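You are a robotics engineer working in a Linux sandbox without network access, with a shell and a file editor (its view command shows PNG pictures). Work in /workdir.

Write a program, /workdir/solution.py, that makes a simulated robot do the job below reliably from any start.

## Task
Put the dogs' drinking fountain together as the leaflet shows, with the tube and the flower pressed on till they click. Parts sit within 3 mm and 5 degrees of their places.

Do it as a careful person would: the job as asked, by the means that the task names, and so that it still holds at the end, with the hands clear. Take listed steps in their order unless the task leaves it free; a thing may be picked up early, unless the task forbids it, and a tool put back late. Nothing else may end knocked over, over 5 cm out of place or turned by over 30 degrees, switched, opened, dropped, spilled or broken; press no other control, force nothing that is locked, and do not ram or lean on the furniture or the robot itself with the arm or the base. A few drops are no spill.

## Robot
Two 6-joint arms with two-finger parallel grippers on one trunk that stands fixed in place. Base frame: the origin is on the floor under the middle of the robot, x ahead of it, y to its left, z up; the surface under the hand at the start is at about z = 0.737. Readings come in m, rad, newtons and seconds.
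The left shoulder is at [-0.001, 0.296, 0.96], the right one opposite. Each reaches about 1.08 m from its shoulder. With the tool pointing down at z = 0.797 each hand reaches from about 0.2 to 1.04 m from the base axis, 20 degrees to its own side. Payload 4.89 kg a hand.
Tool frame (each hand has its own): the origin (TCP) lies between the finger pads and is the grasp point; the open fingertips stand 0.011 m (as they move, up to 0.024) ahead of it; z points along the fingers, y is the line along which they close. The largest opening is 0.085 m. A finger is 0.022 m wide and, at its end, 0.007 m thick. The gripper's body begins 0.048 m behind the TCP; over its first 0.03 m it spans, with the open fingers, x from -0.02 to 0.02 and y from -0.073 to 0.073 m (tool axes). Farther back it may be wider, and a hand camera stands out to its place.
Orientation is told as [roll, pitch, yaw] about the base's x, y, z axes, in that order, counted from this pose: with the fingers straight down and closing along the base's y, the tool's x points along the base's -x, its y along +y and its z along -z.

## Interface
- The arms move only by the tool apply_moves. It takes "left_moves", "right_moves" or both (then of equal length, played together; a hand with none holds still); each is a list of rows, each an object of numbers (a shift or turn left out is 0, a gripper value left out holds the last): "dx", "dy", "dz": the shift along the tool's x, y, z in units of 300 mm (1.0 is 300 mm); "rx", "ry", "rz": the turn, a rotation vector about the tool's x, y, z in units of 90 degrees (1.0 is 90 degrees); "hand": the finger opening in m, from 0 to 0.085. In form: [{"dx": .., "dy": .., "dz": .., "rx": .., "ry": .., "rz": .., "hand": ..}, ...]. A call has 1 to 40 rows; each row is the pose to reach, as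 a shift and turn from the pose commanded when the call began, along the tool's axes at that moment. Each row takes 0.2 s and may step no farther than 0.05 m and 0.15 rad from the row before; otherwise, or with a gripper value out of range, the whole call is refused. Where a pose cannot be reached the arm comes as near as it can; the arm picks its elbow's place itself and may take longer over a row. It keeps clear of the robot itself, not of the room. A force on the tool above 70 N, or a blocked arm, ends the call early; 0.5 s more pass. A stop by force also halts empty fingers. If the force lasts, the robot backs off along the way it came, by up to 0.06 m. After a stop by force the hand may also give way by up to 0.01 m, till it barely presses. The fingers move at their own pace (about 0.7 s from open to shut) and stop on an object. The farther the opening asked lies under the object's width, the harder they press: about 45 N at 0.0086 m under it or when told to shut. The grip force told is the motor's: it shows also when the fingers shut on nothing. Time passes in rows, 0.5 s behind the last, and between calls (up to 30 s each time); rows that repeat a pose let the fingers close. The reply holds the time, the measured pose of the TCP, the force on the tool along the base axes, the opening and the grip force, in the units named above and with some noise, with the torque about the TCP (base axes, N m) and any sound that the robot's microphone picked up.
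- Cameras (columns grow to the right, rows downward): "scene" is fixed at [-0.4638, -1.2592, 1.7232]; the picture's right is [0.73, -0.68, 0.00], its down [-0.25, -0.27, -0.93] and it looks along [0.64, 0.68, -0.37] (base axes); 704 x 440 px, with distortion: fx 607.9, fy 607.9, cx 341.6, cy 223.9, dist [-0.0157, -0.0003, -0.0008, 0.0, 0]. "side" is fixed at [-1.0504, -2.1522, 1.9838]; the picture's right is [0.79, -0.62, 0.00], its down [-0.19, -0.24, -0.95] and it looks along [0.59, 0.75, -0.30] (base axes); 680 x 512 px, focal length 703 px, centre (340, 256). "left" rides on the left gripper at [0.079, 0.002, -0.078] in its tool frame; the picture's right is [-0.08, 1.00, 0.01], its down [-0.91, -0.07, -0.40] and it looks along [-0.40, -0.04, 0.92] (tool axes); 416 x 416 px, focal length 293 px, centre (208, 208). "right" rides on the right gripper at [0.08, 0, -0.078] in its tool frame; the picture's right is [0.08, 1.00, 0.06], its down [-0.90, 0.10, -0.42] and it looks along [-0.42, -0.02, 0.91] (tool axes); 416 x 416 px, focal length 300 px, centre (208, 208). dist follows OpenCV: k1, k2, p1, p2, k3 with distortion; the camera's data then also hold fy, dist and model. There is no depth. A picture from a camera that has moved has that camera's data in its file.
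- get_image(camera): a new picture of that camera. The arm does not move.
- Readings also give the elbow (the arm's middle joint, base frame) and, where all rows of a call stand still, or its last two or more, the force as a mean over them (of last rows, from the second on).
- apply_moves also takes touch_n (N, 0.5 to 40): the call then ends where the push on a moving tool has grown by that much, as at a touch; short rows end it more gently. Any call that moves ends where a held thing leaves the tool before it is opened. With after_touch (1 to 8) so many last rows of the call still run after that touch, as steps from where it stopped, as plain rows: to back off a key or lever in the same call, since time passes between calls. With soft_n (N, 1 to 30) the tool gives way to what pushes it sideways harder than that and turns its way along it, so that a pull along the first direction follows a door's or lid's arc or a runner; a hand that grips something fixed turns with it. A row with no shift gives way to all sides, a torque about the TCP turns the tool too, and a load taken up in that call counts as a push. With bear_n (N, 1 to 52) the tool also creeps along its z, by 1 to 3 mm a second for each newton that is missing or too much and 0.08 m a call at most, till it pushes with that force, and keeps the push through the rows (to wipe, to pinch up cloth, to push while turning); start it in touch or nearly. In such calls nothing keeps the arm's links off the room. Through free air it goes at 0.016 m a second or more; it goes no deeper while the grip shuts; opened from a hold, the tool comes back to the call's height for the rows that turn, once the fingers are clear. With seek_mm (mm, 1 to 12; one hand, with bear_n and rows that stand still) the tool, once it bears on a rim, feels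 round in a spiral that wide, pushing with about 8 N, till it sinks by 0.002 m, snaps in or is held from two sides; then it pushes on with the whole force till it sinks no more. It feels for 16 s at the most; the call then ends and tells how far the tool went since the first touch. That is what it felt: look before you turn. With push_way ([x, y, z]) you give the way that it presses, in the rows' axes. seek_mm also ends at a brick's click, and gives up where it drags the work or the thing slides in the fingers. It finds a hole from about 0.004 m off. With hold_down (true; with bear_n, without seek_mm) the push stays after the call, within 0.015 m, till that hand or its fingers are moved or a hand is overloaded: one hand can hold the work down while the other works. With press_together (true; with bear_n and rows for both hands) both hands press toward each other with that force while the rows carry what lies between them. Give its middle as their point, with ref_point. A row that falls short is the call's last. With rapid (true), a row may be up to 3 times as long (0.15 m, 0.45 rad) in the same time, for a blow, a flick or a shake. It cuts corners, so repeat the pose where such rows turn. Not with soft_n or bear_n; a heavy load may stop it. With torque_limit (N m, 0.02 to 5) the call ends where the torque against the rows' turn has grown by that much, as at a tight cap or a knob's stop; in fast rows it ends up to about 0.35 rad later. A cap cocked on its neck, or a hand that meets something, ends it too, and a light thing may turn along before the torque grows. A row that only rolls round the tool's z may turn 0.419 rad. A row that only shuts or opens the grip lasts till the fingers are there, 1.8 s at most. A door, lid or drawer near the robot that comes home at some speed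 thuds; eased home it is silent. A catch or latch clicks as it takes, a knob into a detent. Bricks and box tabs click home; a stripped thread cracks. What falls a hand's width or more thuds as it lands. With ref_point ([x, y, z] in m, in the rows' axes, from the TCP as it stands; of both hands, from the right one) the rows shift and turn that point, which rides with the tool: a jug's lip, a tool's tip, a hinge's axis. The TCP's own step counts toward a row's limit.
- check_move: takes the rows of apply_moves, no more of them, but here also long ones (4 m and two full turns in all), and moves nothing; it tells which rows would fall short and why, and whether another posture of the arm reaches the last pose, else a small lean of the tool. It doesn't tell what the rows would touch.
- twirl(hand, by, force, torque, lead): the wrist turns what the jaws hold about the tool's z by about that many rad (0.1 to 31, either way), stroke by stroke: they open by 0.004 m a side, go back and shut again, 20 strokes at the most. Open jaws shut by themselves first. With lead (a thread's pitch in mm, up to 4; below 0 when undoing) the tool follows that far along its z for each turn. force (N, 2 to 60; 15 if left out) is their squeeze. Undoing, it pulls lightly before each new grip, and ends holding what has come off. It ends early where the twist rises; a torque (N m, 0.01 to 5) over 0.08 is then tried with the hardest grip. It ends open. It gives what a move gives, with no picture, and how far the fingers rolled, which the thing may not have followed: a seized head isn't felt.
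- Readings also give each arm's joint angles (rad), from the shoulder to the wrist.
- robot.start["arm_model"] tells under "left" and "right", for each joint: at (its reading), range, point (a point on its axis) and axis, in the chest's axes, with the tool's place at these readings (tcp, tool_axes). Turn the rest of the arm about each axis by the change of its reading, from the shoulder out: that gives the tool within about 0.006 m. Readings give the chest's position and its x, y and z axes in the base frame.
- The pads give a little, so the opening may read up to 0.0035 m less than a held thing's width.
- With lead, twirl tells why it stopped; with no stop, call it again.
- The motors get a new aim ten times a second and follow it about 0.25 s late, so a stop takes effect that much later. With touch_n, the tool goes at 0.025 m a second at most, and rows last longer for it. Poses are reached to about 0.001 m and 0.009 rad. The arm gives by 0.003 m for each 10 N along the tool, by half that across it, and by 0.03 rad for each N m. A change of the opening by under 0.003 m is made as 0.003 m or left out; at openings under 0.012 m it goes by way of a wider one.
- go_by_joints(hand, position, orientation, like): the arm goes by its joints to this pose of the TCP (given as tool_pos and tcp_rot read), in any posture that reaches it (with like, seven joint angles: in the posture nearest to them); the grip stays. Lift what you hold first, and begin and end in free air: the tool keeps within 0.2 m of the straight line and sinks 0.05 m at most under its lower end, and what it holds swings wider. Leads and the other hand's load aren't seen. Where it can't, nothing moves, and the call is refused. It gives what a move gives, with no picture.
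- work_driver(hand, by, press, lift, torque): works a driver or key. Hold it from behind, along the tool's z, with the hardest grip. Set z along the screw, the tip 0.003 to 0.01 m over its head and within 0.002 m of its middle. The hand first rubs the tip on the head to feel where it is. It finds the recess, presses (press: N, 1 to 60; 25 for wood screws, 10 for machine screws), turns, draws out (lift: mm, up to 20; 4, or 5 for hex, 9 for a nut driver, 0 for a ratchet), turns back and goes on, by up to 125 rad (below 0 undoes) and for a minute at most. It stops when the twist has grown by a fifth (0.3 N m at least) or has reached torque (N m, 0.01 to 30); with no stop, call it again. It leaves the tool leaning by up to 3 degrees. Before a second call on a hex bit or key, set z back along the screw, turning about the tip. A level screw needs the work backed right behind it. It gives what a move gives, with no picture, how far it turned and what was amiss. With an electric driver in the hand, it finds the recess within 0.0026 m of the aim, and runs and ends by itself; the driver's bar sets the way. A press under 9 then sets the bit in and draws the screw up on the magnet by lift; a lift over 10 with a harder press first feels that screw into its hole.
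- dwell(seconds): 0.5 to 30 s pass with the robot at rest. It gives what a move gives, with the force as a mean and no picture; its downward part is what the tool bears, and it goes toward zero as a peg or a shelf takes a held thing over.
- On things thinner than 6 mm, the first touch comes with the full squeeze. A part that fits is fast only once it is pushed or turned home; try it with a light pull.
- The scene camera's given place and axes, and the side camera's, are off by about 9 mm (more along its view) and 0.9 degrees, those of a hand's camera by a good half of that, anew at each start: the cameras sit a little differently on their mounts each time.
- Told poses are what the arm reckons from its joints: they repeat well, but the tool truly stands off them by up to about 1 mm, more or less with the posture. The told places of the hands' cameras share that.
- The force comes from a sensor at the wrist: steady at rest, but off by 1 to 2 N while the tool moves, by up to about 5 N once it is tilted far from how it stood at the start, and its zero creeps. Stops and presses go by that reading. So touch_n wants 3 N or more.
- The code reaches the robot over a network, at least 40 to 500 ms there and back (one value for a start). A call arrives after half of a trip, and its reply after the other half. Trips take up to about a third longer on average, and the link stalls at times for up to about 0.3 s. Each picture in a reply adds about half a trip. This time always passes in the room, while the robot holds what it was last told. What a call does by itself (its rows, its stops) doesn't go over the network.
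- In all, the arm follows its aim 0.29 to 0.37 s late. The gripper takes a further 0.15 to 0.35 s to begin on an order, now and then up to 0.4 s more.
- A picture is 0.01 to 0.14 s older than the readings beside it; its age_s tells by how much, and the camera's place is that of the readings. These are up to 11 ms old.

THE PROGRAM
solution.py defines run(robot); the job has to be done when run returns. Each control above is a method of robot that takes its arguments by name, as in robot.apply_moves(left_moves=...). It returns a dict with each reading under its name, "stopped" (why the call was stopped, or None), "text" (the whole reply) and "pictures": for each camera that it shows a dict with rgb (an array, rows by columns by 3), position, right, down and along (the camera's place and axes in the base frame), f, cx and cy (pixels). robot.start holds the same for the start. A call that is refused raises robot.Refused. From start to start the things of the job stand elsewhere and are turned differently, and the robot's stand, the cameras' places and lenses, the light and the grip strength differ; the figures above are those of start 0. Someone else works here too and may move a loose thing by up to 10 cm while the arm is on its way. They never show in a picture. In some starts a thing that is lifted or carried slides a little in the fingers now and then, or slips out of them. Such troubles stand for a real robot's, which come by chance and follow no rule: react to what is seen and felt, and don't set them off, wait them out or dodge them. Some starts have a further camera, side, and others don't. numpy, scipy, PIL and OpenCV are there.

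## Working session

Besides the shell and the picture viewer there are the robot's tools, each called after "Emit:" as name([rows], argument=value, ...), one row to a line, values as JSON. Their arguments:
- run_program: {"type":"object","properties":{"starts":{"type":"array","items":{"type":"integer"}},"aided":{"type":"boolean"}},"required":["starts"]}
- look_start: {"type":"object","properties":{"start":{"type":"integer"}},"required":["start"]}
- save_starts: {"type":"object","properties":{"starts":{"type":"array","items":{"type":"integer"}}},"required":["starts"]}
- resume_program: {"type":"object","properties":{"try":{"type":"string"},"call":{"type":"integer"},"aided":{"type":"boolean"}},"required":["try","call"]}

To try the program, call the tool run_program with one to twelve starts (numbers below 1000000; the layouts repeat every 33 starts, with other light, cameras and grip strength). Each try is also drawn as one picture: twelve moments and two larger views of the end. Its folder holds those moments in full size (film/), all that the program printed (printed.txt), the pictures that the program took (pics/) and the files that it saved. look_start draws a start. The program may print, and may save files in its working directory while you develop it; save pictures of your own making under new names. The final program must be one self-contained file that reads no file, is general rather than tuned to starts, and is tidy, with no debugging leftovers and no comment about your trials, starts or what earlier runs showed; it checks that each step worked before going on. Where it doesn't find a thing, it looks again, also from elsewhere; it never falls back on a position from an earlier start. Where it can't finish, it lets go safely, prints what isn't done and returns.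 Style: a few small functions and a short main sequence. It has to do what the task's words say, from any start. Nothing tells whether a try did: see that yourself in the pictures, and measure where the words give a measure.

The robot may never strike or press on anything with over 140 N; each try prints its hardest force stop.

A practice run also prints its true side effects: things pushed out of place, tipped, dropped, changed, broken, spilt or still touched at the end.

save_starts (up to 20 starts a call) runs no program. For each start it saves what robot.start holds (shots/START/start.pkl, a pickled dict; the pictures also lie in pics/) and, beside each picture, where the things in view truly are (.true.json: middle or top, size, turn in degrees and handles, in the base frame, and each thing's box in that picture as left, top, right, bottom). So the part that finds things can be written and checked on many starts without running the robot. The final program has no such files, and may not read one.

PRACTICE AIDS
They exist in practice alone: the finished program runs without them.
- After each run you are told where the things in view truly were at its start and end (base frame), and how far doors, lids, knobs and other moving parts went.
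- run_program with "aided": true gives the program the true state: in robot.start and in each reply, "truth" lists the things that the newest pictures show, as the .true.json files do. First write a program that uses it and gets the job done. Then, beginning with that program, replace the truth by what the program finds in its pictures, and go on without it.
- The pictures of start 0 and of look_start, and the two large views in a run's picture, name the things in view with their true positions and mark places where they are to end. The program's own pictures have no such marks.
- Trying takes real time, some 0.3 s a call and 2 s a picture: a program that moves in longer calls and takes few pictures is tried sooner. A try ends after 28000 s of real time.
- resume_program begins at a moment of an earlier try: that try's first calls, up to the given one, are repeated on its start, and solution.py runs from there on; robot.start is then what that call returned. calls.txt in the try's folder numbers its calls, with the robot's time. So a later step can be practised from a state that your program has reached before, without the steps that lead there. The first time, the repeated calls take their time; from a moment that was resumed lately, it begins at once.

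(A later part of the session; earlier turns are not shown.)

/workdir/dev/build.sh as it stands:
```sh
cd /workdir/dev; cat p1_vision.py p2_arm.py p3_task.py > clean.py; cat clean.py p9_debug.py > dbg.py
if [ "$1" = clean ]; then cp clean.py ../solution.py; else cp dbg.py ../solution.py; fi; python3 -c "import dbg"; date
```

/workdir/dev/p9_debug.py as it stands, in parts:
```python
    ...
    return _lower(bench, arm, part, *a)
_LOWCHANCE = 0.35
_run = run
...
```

Emit:
run_program(starts=[156,157,158,159,160,161,162,163,164,165,166,167], aided=false)

```text
start 156: the program ran to its end; ended at 365 s after 184 calls; force stops 0; side effects: none; picture: runs/029_start156/film.png
truly, at the start (base frame, m): fountain basin middle [0.758, -0.158, 0.783], turned 165.0 degrees; fountain pump middle [0.833, 0.035, 0.773], turned -112.0 degrees; foam sleeve middle [0.82, 0.168, 0.763], turned 0.0 degrees; filter holder middle [0.946, 0.106, 0.765], turned 58.0 degrees; carbon cartridge middle [0.551, -0.38, 0.752], turned -10.0 degrees; drinking dish middle [0.839, -0.371, 0.767], turned 19.0 degrees; riser tube middle [0.889, -0.518, 0.792], turned 58.0 degrees; flower spout middle [0.72, -0.408, 0.765], turned 27.0 degrees; spout parts board middle [0.809, -0.418, 0.752], turned -81.0 degrees
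truly, at the end (base frame, m): fountain basin middle [0.758, -0.158, 0.783], turned 165.0 degrees; fountain pump middle [0.759, -0.158, 0.771], turned -127.0 degrees; filter holder middle [0.759, -0.157, 0.804], turned 44.0 degrees; carbon cartridge middle [0.759, -0.157, 0.803], turned 22.0 degrees; drinking dish middle [0.759, -0.157, 0.832], turned 37.0 degrees; riser tube middle [0.759, -0.158, 0.823], turned 88.0 degrees; flower spout middle [0.759, -0.158, 0.868], turned 31.0 degrees
truly, parts that move: pink gift box right front ear turns from 90 (shut) to 0 (open) degrees: -0 at the start, -0 to -0 on the way, -0 at the end; pink gift box front wall turns from 90 (shut) to 0 (open) degrees: 0 at the start, 0 to 0 on the way, 0 at the end
The fountain is complete.

start 157: the program ran to its end; ended at 408 s after 192 calls; force stops 0; side effects: none; picture: runs/029_start157/film.png
truly, at the start (base frame, m): fountain basin middle [0.777, -0.026, 0.779], turned -63.0 degrees; fountain pump middle [0.728, 0.181, 0.769], turned -46.0 degrees; foam sleeve middle [0.733, 0.284, 0.759], turned -20.0 degrees; filter holder middle [0.856, 0.27, 0.761], turned -30.0 degrees; carbon cartridge middle [0.585, -0.294, 0.748], turned 48.0 degrees; drinking dish middle [0.863, -0.256, 0.763], turned 68.0 degrees; riser tube middle [0.949, -0.357, 0.788], turned 5.0 degrees; flower spout middle [0.675, -0.303, 0.753], turned -109.0 degrees; spout parts board middle [0.845, -0.281, 0.748], turned -77.0 degrees
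truly, at the end (base frame, m): fountain basin middle [0.777, -0.026, 0.779], turned -63.0 degrees; fountain pump middle [0.778, -0.026, 0.767], turned -60.0 degrees; foam sleeve middle [0.778, -0.027, 0.766], turned -47.0 degrees; filter holder middle [0.778, -0.026, 0.8], turned -53.0 degrees; carbon cartridge middle [0.778, -0.026, 0.799], turned 65.0 degrees; drinking dish middle [0.777, -0.026, 0.828], turned 82.0 degrees; riser tube middle [0.778, -0.026, 0.818], turned 21.0 degrees; flower spout middle [0.778, -0.026, 0.864], turned -90.0 degrees
truly, parts that move: pink gift box front wall turns from 90 (shut) to 0 (open) degrees: 0 at the start, 0 to 0 on the way, 0 at the end
The fountain is complete.

start 158: the program ran to its end; ended at 488 s after 225 calls; force stops 0; side effects: none; picture: runs/029_start158/film.png
truly, at the start (base frame, m): fountain basin middle [0.804, 0.078, 0.774], turned 35.0 degrees; fountain pump middle [0.616, 0.33, 0.764], turned 86.0 degrees; foam sleeve middle [0.662, 0.415, 0.754], turned -104.0 degrees; filter holder middle [0.744, 0.308, 0.756], turned -1.0 degrees; carbon cartridge middle [0.767, -0.243, 0.751], turned -85.0 degrees; drinking dish middle [0.844, -0.142, 0.758], turned -177.0 degrees; riser tube middle [0.925, -0.243, 0.783], turned -172.0 degrees; flower spout middle [0.55, -0.151, 0.748], turned 53.0 degrees; pump parts board middle [0.719, 0.341, 0.74], turned -105.0 degrees
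truly, at the end (base frame, m): fountain basin middle [0.804, 0.078, 0.774], turned 35.0 degrees; fountain pump middle [0.803, 0.078, 0.762], turned 73.0 degrees; foam sleeve middle [0.803, 0.078, 0.761], turned -132.0 degrees; filter holder middle [0.803, 0.078, 0.795], turned -16.0 degrees; carbon cartridge middle [0.803, 0.078, 0.794], turned -80.0 degrees; drinking dish middle [0.804, 0.078, 0.823], turned -172.0 degrees; riser tube middle [0.803, 0.078, 0.814], turned -137.0 degrees; flower spout middle [0.803, 0.078, 0.859], turned 30.0 degrees
truly, parts that move: pink gift box right front ear turns from 90 (shut) to 0 (open) degrees: -0 at the start, -0 to -0 on the way, -0 at the end; pink gift box right outer wall turns from 90 (shut) to 0 (open) degrees: -0 at the start, -0 to -0 on the way, -0 at the end; pink gift box right inner wall turns from 90 (shut) to 0 (open) degrees: 0 at the start, 0 to 0 on the way, 0 at the end; pink gift box front wall turns from 90 (shut) to 0 (open) degrees: 0 at the start, 0 to 0 on the way, 0 at the end
Trouble: stopped in row 6 (right hand): the held thing left the tool; the commanded pose is now the measured one
The fountain is complete.

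start 159: the program ran to its end; ended at 589 s after 260 calls; force stops 0; side effects: none; picture: runs/029_start159/film.png
truly, at the start (base frame, m): fountain basin middle [0.892, -0.213, 0.788], turned -104.0 degrees; fountain pump middle [0.783, 0.041, 0.778], turned -32.0 degrees; foam sleeve middle [0.774, 0.116, 0.768], turned 96.0 degrees; filter holder middle [0.874, -0.423, 0.77], turned 82.0 degrees; carbon cartridge middle [0.641, -0.413, 0.757], turned 91.0 degrees; drinking dish middle [0.91, 0.087, 0.772], turned 41.0 degrees; riser tube middle [0.894, -0.55, 0.797], turned -124.0 degrees; flower spout middle [0.756, -0.402, 0.77], turned 10.0 degrees; pump parts board middle [0.873, 0.064, 0.754], turned -80.0 degrees
truly, at the end (base frame, m): fountain basin middle [0.892, -0.213, 0.788], turned -104.0 degrees; fountain pump middle [0.892, -0.213, 0.776], turned -76.0 degrees; foam sleeve middle [0.892, -0.213, 0.775], turned 75.0 degrees; filter holder middle [0.893, -0.213, 0.809], turned 53.0 degrees; carbon cartridge middle [0.893, -0.213, 0.808], turned 113.0 degrees; drinking dish middle [0.893, -0.212, 0.837], turned 22.0 degrees; riser tube middle [0.892, -0.213, 0.827], turned -108.0 degrees; flower spout middle [0.892, -0.212, 0.872], turned 30.0 degrees
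Trouble: stopped in row 5 (right hand): the held thing left the tool; the commanded pose is now the measured one
The fountain is complete.

start 160: the program ran to its end; ended at 512 s after 220 calls; force stops 0; side effects: none; picture: runs/029_start160/film.png
truly, at the start (base frame, m): fountain basin middle [0.883, -0.118, 0.773], turned -107.0 degrees; fountain pump middle [0.792, 0.079, 0.763], turned -61.0 degrees; foam sleeve middle [0.807, 0.246, 0.753], turned 154.0 degrees; filter holder middle [0.912, 0.139, 0.755], turned 72.0 degrees; carbon cartridge middle [0.581, -0.32, 0.742], turned 25.0 degrees; drinking dish middle [0.839, -0.34, 0.757], turned -123.0 degrees; riser tube middle [0.86, -0.457, 0.782], turned -129.0 degrees; flower spout middle [0.633, -0.422, 0.747], turned 165.0 degrees; pump parts board middle [0.882, 0.16, 0.739], turned -90.0 degrees; spout parts board middle [0.818, -0.363, 0.742], turned -94.0 degrees
truly, at the end (base frame, m): fountain basin middle [0.883, -0.119, 0.773], turned -106.0 degrees; fountain pump middle [0.883, -0.119, 0.761], turned -75.0 degrees; foam sleeve middle [0.883, -0.118, 0.76], turned 124.0 degrees; filter holder middle [0.883, -0.118, 0.794], turned 58.0 degrees; carbon cartridge middle [0.883, -0.118, 0.793], turned 40.0 degrees; drinking dish middle [0.883, -0.119, 0.822], turned -109.0 degrees; flower spout middle [0.883, -0.119, 0.857], turned 150.0 degrees
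The fountain is complete.

start 161: the program ran to its end; ended at 659 s after 339 calls; force stops 0; side effects: none; picture: runs/029_start161/film.png
truly, at the start (base frame, m): fountain basin middle [0.873, -0.277, 0.785], turned -106.0 degrees; fountain pump middle [0.819, -0.025, 0.775], turned 12.0 degrees; foam sleeve middle [0.923, 0.087, 0.765], turned 177.0 degrees; filter holder middle [0.947, -0.053, 0.767], turned -108.0 degrees; carbon cartridge middle [0.726, -0.569, 0.762], turned -10.0 degrees; drinking dish middle [0.854, -0.535, 0.769], turned -83.0 degrees; riser tube middle [0.888, -0.646, 0.794], turned -146.0 degrees; flower spout middle [0.637, -0.415, 0.759], turned -61.0 degrees
truly, at the end (base frame, m): fountain basin middle [0.873, -0.277, 0.785], turned -105.0 degrees; fountain pump middle [0.873, -0.277, 0.773], turned -58.0 degrees; foam sleeve middle [0.873, -0.277, 0.772], turned 120.0 degrees; filter holder middle [0.873, -0.277, 0.806], turned -122.0 degrees; carbon cartridge middle [0.873, -0.278, 0.805], turned 21.0 degrees; drinking dish middle [0.874, -0.277, 0.834], turned -69.0 degrees; riser tube middle [0.873, -0.277, 0.824], turned -115.0 degrees; flower spout middle [0.873, -0.277, 0.869], turned -31.0 degrees
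Trouble: the pump is not where it was
Trouble: stopped in row 6 (right hand): the held thing left the tool; the commanded pose is now the measured one
Trouble: stopped in row 6 (right hand): the held thing left the tool; the commanded pose is now the measured one
Trouble: stopped in row 6 (right hand): the held thing left the tool; the commanded pose is now the measured one
The fountain is complete.

start 162: the program ran to its end; ended at 341 s after 189 calls; force stops 0; side effects: none; picture: runs/029_start162/film.png
truly, at the start (base frame, m): fountain basin middle [0.751, -0.06, 0.782], turned -12.0 degrees; fountain pump middle [0.746, 0.127, 0.772], turned 107.0 degrees; foam sleeve middle [0.759, 0.287, 0.762], turned 36.0 degrees; filter holder middle [0.818, -0.282, 0.764], turned -148.0 degrees; carbon cartridge middle [0.713, -0.423, 0.759], turned 142.0 degrees; drinking dish middle [0.852, 0.196, 0.766], turned -110.0 degrees; riser tube middle [0.858, -0.386, 0.791], turned -41.0 degrees; flower spout middle [0.495, -0.232, 0.756], turned -42.0 degrees; spout parts board middle [0.791, -0.326, 0.751], turned -82.0 degrees; pump parts board middle [0.821, 0.202, 0.748], turned -94.0 degrees
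truly, at the end (base frame, m): fountain basin middle [0.751, -0.06, 0.782], turned -12.0 degrees; fountain pump middle [0.751, -0.059, 0.77], turned 78.0 degrees; foam sleeve middle [0.75, -0.06, 0.769], turned 8.0 degrees; filter holder middle [0.751, -0.06, 0.803], turned -133.0 degrees; carbon cartridge middle [0.751, -0.059, 0.802], turned 173.0 degrees; drinking dish middle [0.75, -0.059, 0.831], turned -142.0 degrees; riser tube middle [0.751, -0.059, 0.821], turned -26.0 degrees; flower spout middle [0.751, -0.059, 0.866], turned -30.0 degrees
The fountain is complete.

start 163: the program ran to its end; ended at 329 s after 186 calls; force stops 0; side effects: none; picture: runs/029_start163/film.png
truly, at the start (base frame, m): fountain basin middle [0.822, -0.019, 0.78], turned -105.0 degrees; fountain pump middle [0.826, 0.18, 0.77], turned 71.0 degrees; foam sleeve middle [0.837, 0.323, 0.76], turned 115.0 degrees; filter holder middle [0.9, -0.235, 0.762], turned 157.0 degrees; carbon cartridge middle [0.672, -0.312, 0.75], turned 90.0 degrees; drinking dish middle [0.939, 0.24, 0.764], turned 39.0 degrees; riser tube middle [0.963, -0.315, 0.789], turned -156.0 degrees; flower spout middle [0.672, -0.229, 0.754], turned -10.0 degrees; pump parts board middle [0.904, 0.247, 0.746], turned -100.0 degrees
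truly, at the end (base frame, m): fountain basin middle [0.822, -0.018, 0.78], turned -105.0 degrees; fountain pump middle [0.821, -0.018, 0.768], turned 57.0 degrees; foam sleeve middle [0.822, -0.018, 0.767], turned 100.0 degrees; filter holder middle [0.821, -0.018, 0.801], turned 171.0 degrees; carbon cartridge middle [0.821, -0.018, 0.8], turned 134.0 degrees; drinking dish middle [0.821, -0.018, 0.829], turned 24.0 degrees; riser tube middle [0.821, -0.018, 0.82], turned -141.0 degrees; flower spout middle [0.821, -0.018, 0.865], turned -30.0 degrees
truly, parts that move: pink gift box right front ear turns from 90 (shut) to 0 (open) degrees: -0 at the start, -0 to -0 on the way, -0 at the end
The fountain is complete.

start 164: the program ran to its end; ended at 450 s after 232 calls; force stops 0; side effects: none; picture: runs/029_start164/film.png
truly, at the start (base frame, m): fountain basin middle [0.876, -0.296, 0.776], turned -23.0 degrees; fountain pump middle [0.874, -0.013, 0.766], turned 64.0 degrees; foam sleeve middle [0.846, -0.104, 0.756], turned 4.0 degrees; filter holder middle [0.969, -0.083, 0.758], turned -38.0 degrees; carbon cartridge middle [0.529, -0.468, 0.746], turned -110.0 degrees; drinking dish middle [0.793, -0.554, 0.76], turned 101.0 degrees; riser tube middle [0.834, -0.678, 0.785], turned -104.0 degrees; flower spout middle [0.675, -0.51, 0.758], turned 33.0 degrees; spout parts board middle [0.77, -0.57, 0.745], turned -96.0 degrees
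truly, at the end (base frame, m): fountain basin middle [0.876, -0.296, 0.776], turned -23.0 degrees; fountain pump middle [0.877, -0.297, 0.764], turned 64.0 degrees; foam sleeve middle [0.877, -0.297, 0.763], turned -12.0 degrees; filter holder middle [0.876, -0.297, 0.797], turned -68.0 degrees; carbon cartridge middle [0.877, -0.297, 0.796], turned -99.0 degrees; drinking dish middle [0.877, -0.297, 0.825], turned 129.0 degrees; riser tube middle [0.877, -0.297, 0.816], turned -75.0 degrees; flower spout middle [0.877, -0.297, 0.861], turned 30.0 degrees
Trouble: the filter holder is not where it was
Trouble: stopped in row 6 (right hand): the held thing left the tool; the commanded pose is now the measured one
The fountain is complete.

start 165: the program ran to its end; ended at 421 s after 219 calls; force stops 0; side effects: none; picture: runs/029_start165/film.png
truly, at the start (base frame, m): fountain basin middle [0.839, -0.239, 0.784], turned -98.0 degrees; fountain pump middle [0.817, 0.03, 0.774], turned -174.0 degrees; foam sleeve middle [0.842, 0.139, 0.764], turned 84.0 degrees; filter holder middle [0.937, 0.063, 0.766], turned -175.0 degrees; carbon cartridge middle [0.694, -0.533, 0.761], turned 73.0 degrees; drinking dish middle [0.832, -0.474, 0.768], turned -107.0 degrees; riser tube middle [0.841, -0.6, 0.793], turned -127.0 degrees; flower spout middle [0.618, -0.371, 0.758], turned 145.0 degrees; spout parts board middle [0.784, -0.487, 0.753], turned -108.0 degrees
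truly, at the end (base frame, m): fountain basin middle [0.839, -0.239, 0.784], turned -98.0 degrees; foam sleeve middle [0.839, -0.24, 0.771], turned 73.0 degrees; filter holder middle [0.839, -0.24, 0.805], turned 156.0 degrees; carbon cartridge middle [0.838, -0.239, 0.804], turned 88.0 degrees; drinking dish middle [0.839, -0.24, 0.833], turned -93.0 degrees; riser tube middle [0.84, -0.24, 0.824], turned -98.0 degrees; flower spout middle [0.84, -0.24, 0.869], turned 150.0 degrees
Trouble: the fingers missed the foam sleeve
The fountain is complete.

start 166: the program ran to its end; ended at 352 s after 183 calls; force stops 0; side effects: none; picture: runs/029_start166/film.png
truly, at the start (base frame, m): fountain basin middle [0.831, -0.219, 0.789], turned -78.0 degrees; fountain pump middle [0.718, 0.064, 0.779], turned 82.0 degrees; foam sleeve middle [0.772, 0.213, 0.769], turned -172.0 degrees; filter holder middle [0.785, -0.458, 0.771], turned -12.0 degrees; carbon cartridge middle [0.662, -0.506, 0.766], turned 36.0 degrees; drinking dish middle [0.858, 0.115, 0.773], turned -29.0 degrees; riser tube middle [0.806, -0.584, 0.798], turned -124.0 degrees; flower spout middle [0.548, -0.397, 0.763], turned -23.0 degrees; pump parts board middle [0.836, 0.117, 0.755], turned -108.0 degrees; spout parts board middle [0.769, -0.461, 0.758], turned -106.0 degrees
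truly, at the end (base frame, m): fountain basin middle [0.83, -0.219, 0.789], turned -78.0 degrees; fountain pump middle [0.831, -0.219, 0.777], turned 51.0 degrees; foam sleeve middle [0.831, -0.219, 0.776], turned 172.0 degrees; filter holder middle [0.831, -0.219, 0.81], turned 9.0 degrees; carbon cartridge middle [0.831, -0.219, 0.809], turned 51.0 degrees; drinking dish middle [0.831, -0.219, 0.838], turned -67.0 degrees; riser tube middle [0.831, -0.219, 0.828], turned -109.0 degrees; flower spout middle [0.831, -0.219, 0.873], turned -30.0 degrees
The fountain is complete.

start 167: the program ran to its end; ended at 342 s after 194 calls; force stops 0; side effects: none; picture: runs/029_start167/film.png
truly, at the start (base frame, m): fountain basin middle [0.802, -0.149, 0.785], turned -97.0 degrees; fountain pump middle [0.696, 0.091, 0.775], turned 72.0 degrees; foam sleeve middle [0.7, 0.204, 0.765], turned -67.0 degrees; filter holder middle [0.809, -0.366, 0.767], turned -89.0 degrees; carbon cartridge middle [0.518, -0.485, 0.754], turned -170.0 degrees; drinking dish middle [0.813, 0.151, 0.769], turned -119.0 degrees; riser tube middle [0.865, -0.476, 0.794], turned -138.0 degrees; flower spout middle [0.642, -0.339, 0.759], turned -103.0 degrees; spout parts board middle [0.798, -0.398, 0.754], turned -97.0 degrees
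truly, at the end (base frame, m): fountain basin middle [0.802, -0.149, 0.785], turned -97.0 degrees; fountain pump middle [0.802, -0.149, 0.773], turned 57.0 degrees; foam sleeve middle [0.802, -0.15, 0.772], turned -96.0 degrees; filter holder middle [0.802, -0.149, 0.806], turned -72.0 degrees; carbon cartridge middle [0.803, -0.15, 0.805], turned -121.0 degrees; drinking dish middle [0.802, -0.149, 0.834], turned -136.0 degrees; riser tube middle [0.802, -0.149, 0.824], turned -108.0 degrees; flower spout middle [0.802, -0.149, 0.869], turned -89.0 degrees
The fountain is complete.
```

```bash
cd /workdir; cat dev/pv.py; ls runs/029_start161 runs/029_start161/film; head -5 runs/029_start161/calls.txt; for s in 158 159 161 164; do echo == $s; grep -n -B4 -A3 "left the tool" runs/029_start$s/calls.txt | cut -c1-220; done
```

```text
"""views from the pics folder of a clean run"""
from rl import *
import json,os
def pic(run,n):
    f=glob.glob(f'/workdir/runs/{run}/pics/{n:03d}_*.json'); f=[x for x in f if 'left' in x or 'right' in x][0]
    d=json.load(open(f)); d['rgb']=cv2.imread(f[:-4]+'png')[:,:,::-1]; return d
def nominal(side):
    return frame((0.08,0,-0.078),Rotation.from_matrix(np.array([[0,1,0],[-.91,0,-.42],[-.42,0,.91]]).T).as_matrix())
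def calib(run,side,basin):
    ns=sorted(int(os.path.basename(f)[:3]) for f in glob.glob(f'/workdir/runs/{run}/pics/*_{side}.png'))[2:7]
    vs,ss=[],[]
    for n in ns:
        v=View(pic(run,n),nominal(side),np.eye(4),0.085); p,s=search([v],BASIN,basin,0.04,np.arange(-0.02,0.021,0.008),play=10)
        if s>.45: vs.append(v); ss.append(refine([v],BASIN,p,freedom(10,10,2)))
    return solve_mount(vs,ss,frame(basin),1.)
runs/029_start161:
calls.txt
film
film.png
pics
printed.txt
solution.py

runs/029_start161/film:
00_0s.png
01_27s.png
02_53s.png
03_93s.png
04_119s.png
05_153s.png
06_210s.png
07_271s.png
08_343s.png
09_430s.png
10_537s.png
11_659s.png
1 1.8 s apply_moves
2 1.9 s get_image
3 5.5 s apply_moves
4 8.7 s apply_moves
5 8.9 s get_image
== 158
== 159
== 161
== 164
```

View /workdir/runs/029_start161/film.png

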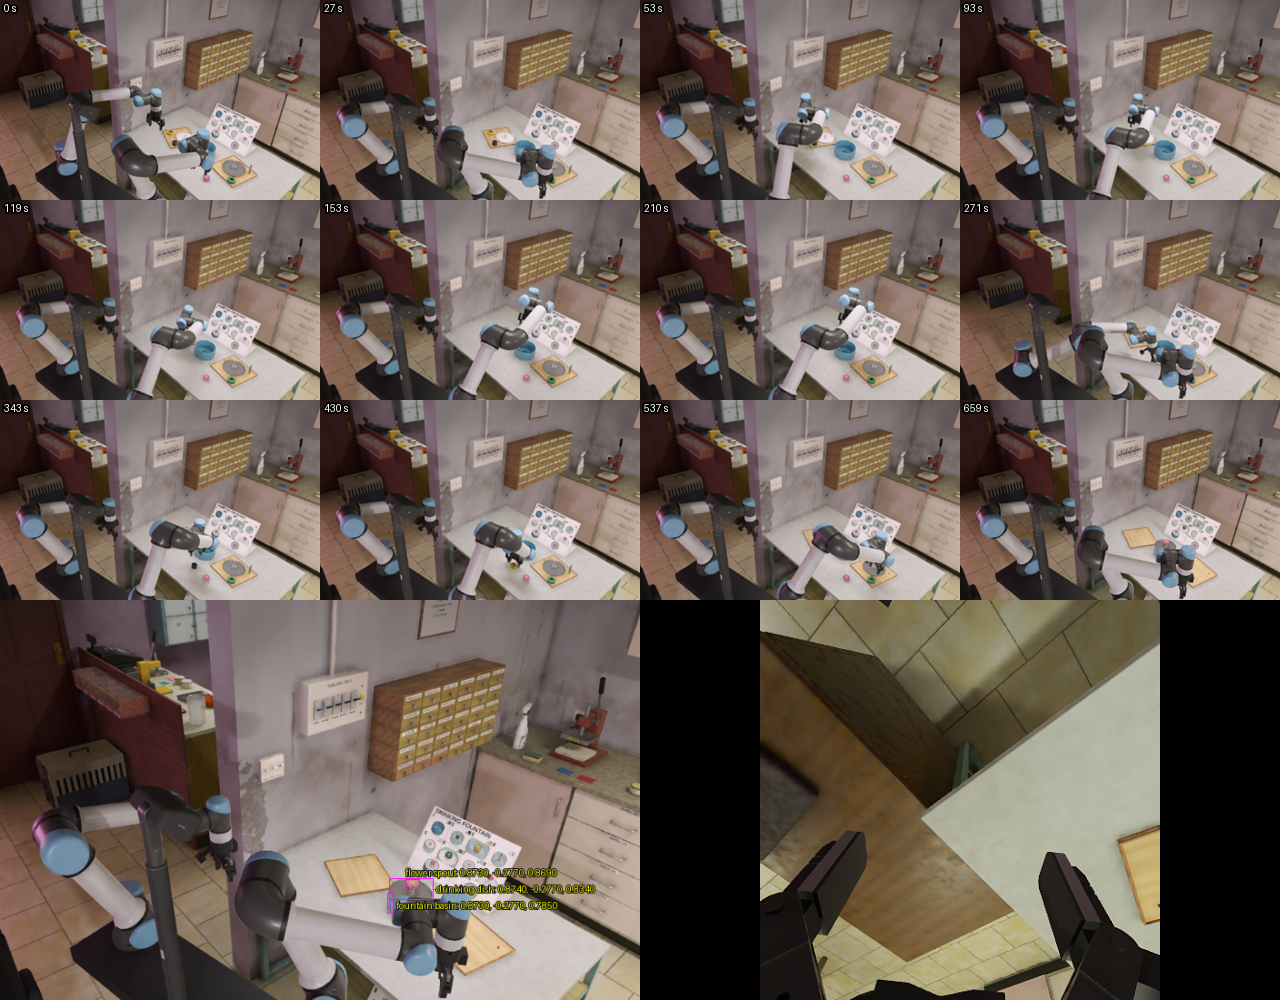

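```bash
cd /workdir; sed -i 's/^_LOWCHANCE = 0.35/_LOWCHANCE = 0.0/' dev/p9_debug.py; sh dev/build.sh; grep -n "left the tool" runs/02[2357]_*/log.txt | cut -c1-200
```

```text
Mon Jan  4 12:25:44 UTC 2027
runs/022_start33/log.txt:137:#87 167s r set_gap<pick<bring [ 655.1 -239.9  758.7] [0.1 0.  0.2] F [ 0.5 -0.2  0.1] gap 53.6 2N  stopped in row 1 (right hand): the held thing left the tool; the command
runs/022_start43/log.txt:112:#68 133s l set_gap<pick<bring [772.8 353.6 776.1] [ 0.2  0.1 -0.6] F [-0.1  0.7  2.8] gap 50.8 4N  stopped in row 1 (left hand): the held thing left the tool; the commande
runs/022_start44/log.txt:257:#162 349s l move<carry [ 552.5 -102.   861.5] [  0.   -0.1 -31.3] F [-1.1  0.7 -0.4] gap 48.3 0N  stopped in row 5 (left hand): the held thing left the tool; the commanded
runs/022_start44/log.txt:258:PRINT Trouble: stopped in row 5 (left hand): the held thing left the tool; the commanded pose is now the measured one
runs/022_start44/log.txt:290:#193 422s l move<carry [552.8 -98.5 896.3] [  0.1  -0.1 -77.3] F [-0.9  0.3  0. ] gap 48.8 0N  stopped in row 7 (left hand): the held thing left the tool; the commanded po
runs/022_start44/log.txt:291:PRINT Trouble: stopped in row 7 (left hand): the held thing left the tool; the commanded pose is now the measured one
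runs/022_start45/log.txt:113:#69 148s l set_gap<pick<bring [752.1 121.8 763. ] [ -0.1  -4.8 -15.2] F [-0.1  0.7  0.2] gap 53.9 2N  stopped in row 1 (left hand): the held thing left the tool; the comma
runs/022_start46/log.txt:154:#95 196s r move<carry [ 886.1 -325.6  921.1] [ 0.2 -9.9  0.1] F [-0.4 -0.2 -0.7] gap 0.0 32N  stopped in row 6 (right hand): the held thing left the tool; the commanded po
runs/022_start46/log.txt:155:PRINT Trouble: stopped in row 6 (right hand): the held thing left the tool; the commanded pose is now the measured one
runs/022_start46/log.txt:259:#172 367s r move<carry [ 752.  -297.1  863. ] [  0.  -10.   15.4] F [-1.  -0.1 -1.2] gap 48.4 0N  stopped in row 5 (right hand): the held thing left the tool; the commande
runs/022_start46/log.txt:260:PRINT Trouble: stopped in row 5 (right hand): the held thing left the tool; the commanded pose is now the measured one
runs/022_start47/log.txt:103:#64 120s l set_gap<pick<bring [784.8 211.4 774. ] [ 0.  -4.8 14.5] F [-1.1  0.   0. ] gap 54.2 2N  stopped in row 1 (left hand): the held thing left the tool; the commande
runs/022_start50/log.txt:117:#73 141s l move<carry [823.5  40.6 879.2] [  0.1   0.2 -14.7] F [ 0.8  0.  -0.5] gap 53.6 1N  stopped in row 11 (left hand): the held thing left the tool; the commanded po
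runs/022_start53/log.txt:116:#72 140s l set_gap<pick<bring [691.5 319.7 772.1] [ 0.   0.1 -0.7] F [0.1 0.2 0.4] gap 54.1 2N  stopped in row 1 (left hand): the held thing left the tool; the commanded p
runs/023_start56/log.txt:191:#138 267s r set_gap<pick<bring [824.5 132.8 783.5] [  0.  -15.3  29.1] F [ 0.3 -0.3  1.2] gap 53.6 2N  stopped in row 1 (right hand): the held thing left the tool; the com
runs/023_start57/log.txt:120:#73 158s l feel<lower<insert [ 757.9 -157.8  811.4] [  0.1  -4.6 -30.2] F [ 1.   0.8 -0.3] gap 53.6 1N {'touch_n': 4} stopped in row 7 (left hand): the held thing left the
runs/023_start58/log.txt:113:#69 129s l set_gap<pick<bring [733.7 282.9 767.8] [-0.2 -0.1 -0.8] F [ 0.1  0.4 -0.7] gap 54.1 2N  stopped in row 1 (left hand): the held thing left the tool; the commande
runs/023_start58/log.txt:242:#194 505s l set_gap<pick<bring [762.8  92.9 774.9] [-0.8 44.9 98.5] F [0.6 1.4 0.7] gap 53.2 2N  stopped in row 1 (left hand): the held thing left the tool; the commanded 
runs/023_start58/log.txt:283:#221 558s r feel<lower<insert [777.9 -26.9 788.8] [-0.1  0.2 15.2] F [ 0.2 -0.2  0.9] gap 55.9 9N {'touch_n': 4} stopped in row 13 (right hand): the held thing left the to
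runs/023_start59/log.txt:256:#168 343s r move<carry [ 765.4 -242.5  902.6] [ 0.2 -4.9 14.6] F [-0.4 -0.2 -0.6] gap 46.0 0N  stopped in row 7 (right hand): the held thing left the tool; the commanded p
runs/023_start59/log.txt:257:PRINT Trouble: stopped in row 7 (right hand): the held thing left the tool; the commanded pose is now the measured one
runs/023_start59/log.txt:357:#251 528s r move<carry [ 838.8 -112.1  917.5] [  0.3 -10.1  19.3] F [ 0.2  0.3 -1.1] gap 17.2 0N  stopped in row 7 (right hand): the held thing left the tool; the commande
runs/023_start59/log.txt:358:PRINT Trouble: stopped in row 7 (right hand): the held thing left the tool; the commanded pose is now the measured one
runs/023_start62/log.txt:122:#76 146s l feel<set_down<bring [ 684.8 -271.9  769.6] [ -0.2  -7.4 -44.8] F [ 0.  -0.2 -0.4] gap 54.1 1N {'touch_n': 4} stopped in row 15 (left hand): the held thing left 
runs/023_start63/log.txt:129:#77 163s l feel<lower<insert [751.2 -60.  795.9] [ -0.2   0.1 -30. ] F [0.  0.2 0.5] gap 56.4 9N {'touch_n': 4} stopped in row 8 (left hand): the held thing left the tool;
runs/023_start64/log.txt:103:#64 130s l set_gap<pick<bring [837.5 321.7 780.4] [ 0.1 -0.1 -1. ] F [-0.1  0.2  0.4] gap 53.9 3N  stopped in row 1 (left hand): the held thing left the tool; the commande
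runs/023_start64/log.txt:139:#97 206s l set_gap<pick<bring [837.2 307.3 780. ] [ -0.1  -0.2 -46.2] F [-0.1  0.4  0.1] gap 53.6 2N  stopped in row 1 (left hand): the held thing left the tool; the comma
runs/023_start64/log.txt:249:#166 342s r move<carry [ 670.9 -312.1  905.1] [  0.   -0.2 -30.8] F [0.6 0.2 1.1] gap 48.7 0N  stopped in row 7 (right hand): the held thing left the tool; the commanded p
runs/023_start64/log.txt:250:PRINT Trouble: stopped in row 7 (right hand): the held thing left the tool; the commanded pose is now the measured one
runs/023_start64/log.txt:280:#195 401s r move<carry [ 678.9 -313.1  868.8] [ 0.  -0.1 43.4] F [ 0.1 -0.3  0.6] gap 45.5 0N  stopped in row 6 (right hand): the held thing left the tool; the commanded p
runs/023_start64/log.txt:281:PRINT Trouble: stopped in row 6 (right hand): the held thing left the tool; the commanded pose is now the measured one
runs/023_start65/log.txt:79:#48 107s r move<carry [872.6 -11.9 855.3] [ 0.  -5.1 -0.1] F [-0.2  0.  -0.7] gap 31.5 0N  stopped in row 5 (right hand): the held thing left the tool; the commanded pose i
runs/023_start65/log.txt:80:PRINT Trouble: stopped in row 5 (right hand): the held thing left the tool; the commanded pose is now the measured one
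runs/023_start65/log.txt:161:#107 221s r feel<lower<insert [ 877.2 -296.7  786.6] [-0.1  0.1 -0.5] F [-0.4  0.5  0.9] gap 53.6 2N {'touch_n': 4} stopped in row 7 (right hand): the held thing left the 
runs/025_start113/log.txt:103:#64 128s l set_gap<pick<bring [784.  211.4 766.3] [-0.1 -5.  14.7] F [-0.5 -0.2  0.6] gap 54.3 2N  stopped in row 1 (left hand): the held thing left the tool; the command
runs/025_start113/log.txt:140:#98 203s r set_gap<pick<bring [771.2   0.5 770.1] [-0.5  0.2 43.4] F [ 0.6 -0.3 -0.4] gap 57.2 0N  stopped in row 1 (right hand): the held thing left the tool; the comman
runs/025_start118/log.txt:130:#78 149s l feel<lower<insert [843.  216.2 795.7] [ 0.  -0.1  0. ] F [-0.1  0.6  0.5] gap 55.7 11N {'touch_n': 4} stopped in row 8 (left hand): the held thing left the too
runs/025_start119/log.txt:163:#108 210s l feel<lower<insert [805.2  55.  792.7] [  0.3   0.  -14.9] F [-0.1 -0.6 -0.2] gap 56.4 14N {'touch_n': 4} stopped in row 7 (left hand): the held thing left the
runs/025_start120/log.txt:223:#173 354s r feel<lower<insert [ 719.3 -210.8  793.1] [ 0.  -5.2  0.4] F [0.1 0.8 0.5] gap 55.6 6N {'touch_n': 4} stopped in row 8 (right hand): the held thing left the to
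runs/025_start121/log.txt:112:#68 128s l set_gap<pick<bring [740.3 282.8 771.9] [-0.1 -9.9 -1.5] F [0.4 0.5 0.9] gap 54.0 2N  stopped in row 1 (left hand): the held thing left the tool; the commanded 
runs/025_start123/log.txt:155:#105 208s l feel<lower<insert [ 757.4 -157.9  810.9] [  0.5  -4.5 -30.1] F [-0.6  0.8  0.7] gap 51.9 1N {'touch_n': 4} stopped in row 6 (left hand): the held thing left t
runs/027_start140/log.txt:168:#115 227s l feel<set_down<bring [ 734.7 -130.9  759.9] [ -0.3   0.4 -30.1] F [0.4 0.  0.3] gap 53.5 2N {'touch_n': 4} stopped in row 15 (left hand): the held thing left t
runs/027_start141/log.txt:114:#69 142s l move<let_go [835.5 317.9 769. ] [ 0.1  0.3 -0.3] F [ 0.1 -0.1  0.4] gap 54.8 3N  stopped in row 1 (left hand): the held thing left the tool; the commanded pose
runs/027_start141/log.txt:115:#70 143s l move<move [834.8 318.6 770. ] [-0.3 -0.1 -0.3] F [ 0.3 -0.1  0. ] gap 59.2 2N  stopped in row 1 (left hand): the held thing left the tool; the commanded pose i
runs/027_start141/log.txt:147:#100 215s l set_gap<pick<bring [835.8 319.  770.7] [  0.   -0.2 -45.9] F [0.2 0.3 0.8] gap 53.2 2N  stopped in row 1 (left hand): the held thing left the tool; the comman
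runs/027_start141/log.txt:192:#139 303s l set_gap<pick<bring [835.7 319.9 768.2] [ 0.1  0.  74.7] F [0.3 0.  0.4] gap 54.0 0N  stopped in row 1 (left hand): the held thing left the tool; the commanded
runs/027_start141/log.txt:359:#252 537s l move<carry [912.7 206.7 908.1] [ 0.   0.  -0.5] F [ 0.4 -0.2 -0.1] gap 19.2 0N  stopped in row 7 (left hand): the held thing left the tool; the commanded pose
runs/027_start141/log.txt:360:PRINT Trouble: stopped in row 7 (left hand): the held thing left the tool; the commanded pose is now the measured one
runs/027_start142/log.txt:129:#77 143s l feel<lower<insert [843.3  -2.3 805. ] [ -0.3   2.9 -15. ] F [-0.1 -0.2  0.2] gap 53.9 2N {'touch_n': 4} stopped in row 7 (left hand): the held thing left the t
runs/027_start143/log.txt:115:#71 136s l move<carry [656.8 536.2 790.7] [-0.2 -4.9 29.3] F [-0.4  0.2 -0.2] gap 53.6 2N  stopped in row 1 (left hand): the held thing left the tool; the commanded pose 
```

Emit:
run_program(starts=[158,159,161,164,165,156], aided=true)

```text
start 158: the program ran to its end; ended at 411 s after 194 calls; force stops 0; side effects: none; picture: runs/030_start158/film.png
truly, at the start (base frame, m): fountain basin middle [0.804, 0.078, 0.774], turned 35.0 degrees; fountain pump middle [0.616, 0.33, 0.764], turned 86.0 degrees; foam sleeve middle [0.662, 0.415, 0.754], turned -104.0 degrees; filter holder middle [0.744, 0.308, 0.756], turned -1.0 degrees; carbon cartridge middle [0.767, -0.243, 0.751], turned -85.0 degrees; drinking dish middle [0.844, -0.142, 0.758], turned -177.0 degrees; riser tube middle [0.925, -0.243, 0.783], turned -172.0 degrees; flower spout middle [0.55, -0.151, 0.748], turned 53.0 degrees; pump parts board middle [0.719, 0.341, 0.74], turned -105.0 degrees
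truly, at the end (base frame, m): fountain basin middle [0.804, 0.078, 0.774], turned 35.0 degrees; fountain pump middle [0.804, 0.078, 0.762], turned 73.0 degrees; foam sleeve middle [0.803, 0.079, 0.761], turned -133.0 degrees; filter holder middle [0.803, 0.079, 0.795], turned -16.0 degrees; carbon cartridge middle [0.804, 0.079, 0.794], turned -69.0 degrees; drinking dish middle [0.803, 0.079, 0.823], turned -172.0 degrees; riser tube middle [0.804, 0.078, 0.814], turned -141.0 degrees; flower spout middle [0.804, 0.078, 0.859], turned 32.0 degrees
truly, parts that move: pink gift box right front ear turns from 90 (shut) to 0 (open) degrees: -0 at the start, -0 to -0 on the way, -0 at the end; pink gift box right outer wall turns from 90 (shut) to 0 (open) degrees: -0 at the start, -0 to -0 on the way, -0 at the end; pink gift box right inner wall turns from 90 (shut) to 0 (open) degrees: 0 at the start, 0 to 0 on the way, 0 at the end; pink gift box front wall turns from 90 (shut) to 0 (open) degrees: 0 at the start, 0 to 0 on the way, 0 at the end
[call 194] The fountain is complete.

start 159: the program ran to its end; ended at 625 s after 269 calls; force stops 0; side effects: fountain basin broken; picture: runs/030_start159/film.png
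truly, at the start (base frame, m): fountain basin middle [0.892, -0.213, 0.788], turned -104.0 degrees; fountain pump middle [0.783, 0.041, 0.778], turned -32.0 degrees; foam sleeve middle [0.774, 0.116, 0.768], turned 96.0 degrees; filter holder middle [0.874, -0.423, 0.77], turned 82.0 degrees; carbon cartridge middle [0.641, -0.413, 0.757], turned 91.0 degrees; drinking dish middle [0.91, 0.087, 0.772], turned 41.0 degrees; riser tube middle [0.894, -0.55, 0.797], turned -124.0 degrees; flower spout middle [0.756, -0.402, 0.77], turned 10.0 degrees; pump parts board middle [0.873, 0.064, 0.754], turned -80.0 degrees
truly, at the end (base frame, m): fountain basin middle [-6.395, 1.065, -59.952], turned -104.0 degrees; fountain pump middle [0.951, -0.3, 0.769], turned -137.0 degrees; foam sleeve middle [0.982, -0.183, 0.777], turned 80.0 degrees; filter holder middle [0.956, -0.207, 0.846], turned -170.0 degrees; carbon cartridge middle [0.885, 0.27, 0.757], turned 92.0 degrees; drinking dish middle [0.705, -0.212, 0.778], turned 67.0 degrees; riser tube middle [0.985, -0.337, 0.769], turned -137.0 degrees; flower spout middle [0.756, -0.402, 0.77], turned 10.0 degrees; fountain leaflet middle [1.111, -0.324, 0.88], turned -99.0 degrees; spout parts board middle [0.835, -0.443, 0.757], turned -91.0 degrees; pump parts board middle [0.873, 0.064, 0.754], turned -80.0 degrees
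[call 73] Trouble: the foam sleeve has slipped; putting the foam sleeve back
[call 80] Trouble: the foam sleeve has to be taken anew
[call 149] Trouble: the filter holder is not where it was
[call 246] Trouble: the right arm fell short; putting the drinking dish back
[call 253] Trouble: the drinking dish has to be taken anew
[call 255] Trouble: the basin is not where it was
[call 257] Trouble: the basin is not where it was
[call 259] Trouble: the basin is not where it was
[call 261] Trouble: the basin is not where it was
[call 263] Trouble: the basin is not where it was
[call 265] Trouble: the basin is not where it was
[call 267] Trouble: the basin is not where it was
[call 269] Trouble: the basin is not where it was
[call 269] Stopped: a step failed again and again
[call 269] Not fitted: drinking dish, flower

start 161: the program ran to its end; ended at 517 s after 269 calls; force stops 0; side effects: none; picture: runs/030_start161/film.png
truly, at the start (base frame, m): fountain basin middle [0.873, -0.277, 0.785], turned -106.0 degrees; fountain pump middle [0.819, -0.025, 0.775], turned 12.0 degrees; foam sleeve middle [0.923, 0.087, 0.765], turned 177.0 degrees; filter holder middle [0.947, -0.053, 0.767], turned -108.0 degrees; carbon cartridge middle [0.726, -0.569, 0.762], turned -10.0 degrees; drinking dish middle [0.854, -0.535, 0.769], turned -83.0 degrees; riser tube middle [0.888, -0.646, 0.794], turned -146.0 degrees; flower spout middle [0.637, -0.415, 0.759], turned -61.0 degrees
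truly, at the end (base frame, m): fountain basin middle [0.873, -0.277, 0.785], turned -105.0 degrees; fountain pump middle [0.873, -0.277, 0.773], turned -49.0 degrees; foam sleeve middle [0.873, -0.277, 0.772], turned 120.0 degrees; filter holder middle [0.873, -0.277, 0.806], turned -166.0 degrees; carbon cartridge middle [0.872, -0.277, 0.805], turned 22.0 degrees; drinking dish middle [0.873, -0.277, 0.834], turned -67.0 degrees; riser tube middle [0.873, -0.277, 0.824], turned -116.0 degrees; flower spout middle [0.873, -0.277, 0.869], turned -30.0 degrees
[call 47] Trouble: stopped in row 6 (right hand): the held thing left the tool; the commanded pose is now the measured one
[call 164] Trouble: stopped in row 5 (right hand): the held thing left the tool; the commanded pose is now the measured one
[call 269] The fountain is complete.

start 164: the program ran to its end; ended at 342 s after 186 calls; force stops 0; side effects: none; picture: runs/030_start164/film.png
truly, at the start (base frame, m): fountain basin middle [0.876, -0.296, 0.776], turned -23.0 degrees; fountain pump middle [0.874, -0.013, 0.766], turned 64.0 degrees; foam sleeve middle [0.846, -0.104, 0.756], turned 4.0 degrees; filter holder middle [0.969, -0.083, 0.758], turned -38.0 degrees; carbon cartridge middle [0.529, -0.468, 0.746], turned -110.0 degrees; drinking dish middle [0.793, -0.554, 0.76], turned 101.0 degrees; riser tube middle [0.834, -0.678, 0.785], turned -104.0 degrees; flower spout middle [0.675, -0.51, 0.758], turned 33.0 degrees; spout parts board middle [0.77, -0.57, 0.745], turned -96.0 degrees
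truly, at the end (base frame, m): fountain basin middle [0.876, -0.297, 0.776], turned -23.0 degrees; fountain pump middle [0.876, -0.298, 0.764], turned 65.0 degrees; foam sleeve middle [0.876, -0.297, 0.763], turned -14.0 degrees; filter holder middle [0.876, -0.297, 0.797], turned -52.0 degrees; carbon cartridge middle [0.876, -0.297, 0.796], turned -94.0 degrees; drinking dish middle [0.876, -0.297, 0.825], turned 112.0 degrees; riser tube middle [0.876, -0.298, 0.816], turned -74.0 degrees; flower spout middle [0.876, -0.298, 0.861], turned 29.0 degrees
[call 186] The fountain is complete.

start 165: the program ran to its end; ended at 381 s after 203 calls; force stops 0; side effects: none; picture: runs/030_start165/film.png
truly, at the start (base frame, m): fountain basin middle [0.839, -0.239, 0.784], turned -98.0 degrees; fountain pump middle [0.817, 0.03, 0.774], turned -174.0 degrees; foam sleeve middle [0.842, 0.139, 0.764], turned 84.0 degrees; filter holder middle [0.937, 0.063, 0.766], turned -175.0 degrees; carbon cartridge middle [0.694, -0.533, 0.761], turned 73.0 degrees; drinking dish middle [0.832, -0.474, 0.768], turned -107.0 degrees; riser tube middle [0.841, -0.6, 0.793], turned -127.0 degrees; flower spout middle [0.618, -0.371, 0.758], turned 145.0 degrees; spout parts board middle [0.784, -0.487, 0.753], turned -108.0 degrees
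truly, at the end (base frame, m): fountain basin middle [0.839, -0.239, 0.784], turned -98.0 degrees; fountain pump middle [0.84, -0.24, 0.772], turned 156.0 degrees; foam sleeve middle [0.84, -0.24, 0.771], turned 44.0 degrees; filter holder middle [0.84, -0.24, 0.805], turned 156.0 degrees; carbon cartridge middle [0.84, -0.24, 0.804], turned 89.0 degrees; drinking dish middle [0.841, -0.24, 0.833], turned -92.0 degrees; riser tube middle [0.84, -0.24, 0.824], turned -98.0 degrees; flower spout middle [0.84, -0.24, 0.869], turned 150.0 degrees
[call 203] The fountain is complete.

start 156: the program ran to its end; ended at 362 s after 183 calls; force stops 0; side effects: none; picture: runs/030_start156/film.png
truly, at the start (base frame, m): fountain basin middle [0.758, -0.158, 0.783], turned 165.0 degrees; fountain pump middle [0.833, 0.035, 0.773], turned -112.0 degrees; foam sleeve middle [0.82, 0.168, 0.763], turned 0.0 degrees; filter holder middle [0.946, 0.106, 0.765], turned 58.0 degrees; carbon cartridge middle [0.551, -0.38, 0.752], turned -10.0 degrees; drinking dish middle [0.839, -0.371, 0.767], turned 19.0 degrees; riser tube middle [0.889, -0.518, 0.792], turned 58.0 degrees; flower spout middle [0.72, -0.408, 0.765], turned 27.0 degrees; spout parts board middle [0.809, -0.418, 0.752], turned -81.0 degrees
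truly, at the end (base frame, m): fountain basin middle [0.758, -0.158, 0.783], turned 165.0 degrees; fountain pump middle [0.759, -0.158, 0.771], turned -127.0 degrees; filter holder middle [0.758, -0.157, 0.804], turned 44.0 degrees; carbon cartridge middle [0.759, -0.157, 0.803], turned 22.0 degrees; drinking dish middle [0.758, -0.157, 0.832], turned 37.0 degrees; riser tube middle [0.759, -0.158, 0.823], turned 89.0 degrees; flower spout middle [0.759, -0.158, 0.868], turned 31.0 degrees
truly, parts that move: pink gift box right front ear turns from 90 (shut) to 0 (open) degrees: -0 at the start, -0 to -0 on the way, -0 at the end; pink gift box front wall turns from 90 (shut) to 0 (open) degrees: 0 at the start, 0 to 0 on the way, 0 at the end
[call 183] The fountain is complete.
```

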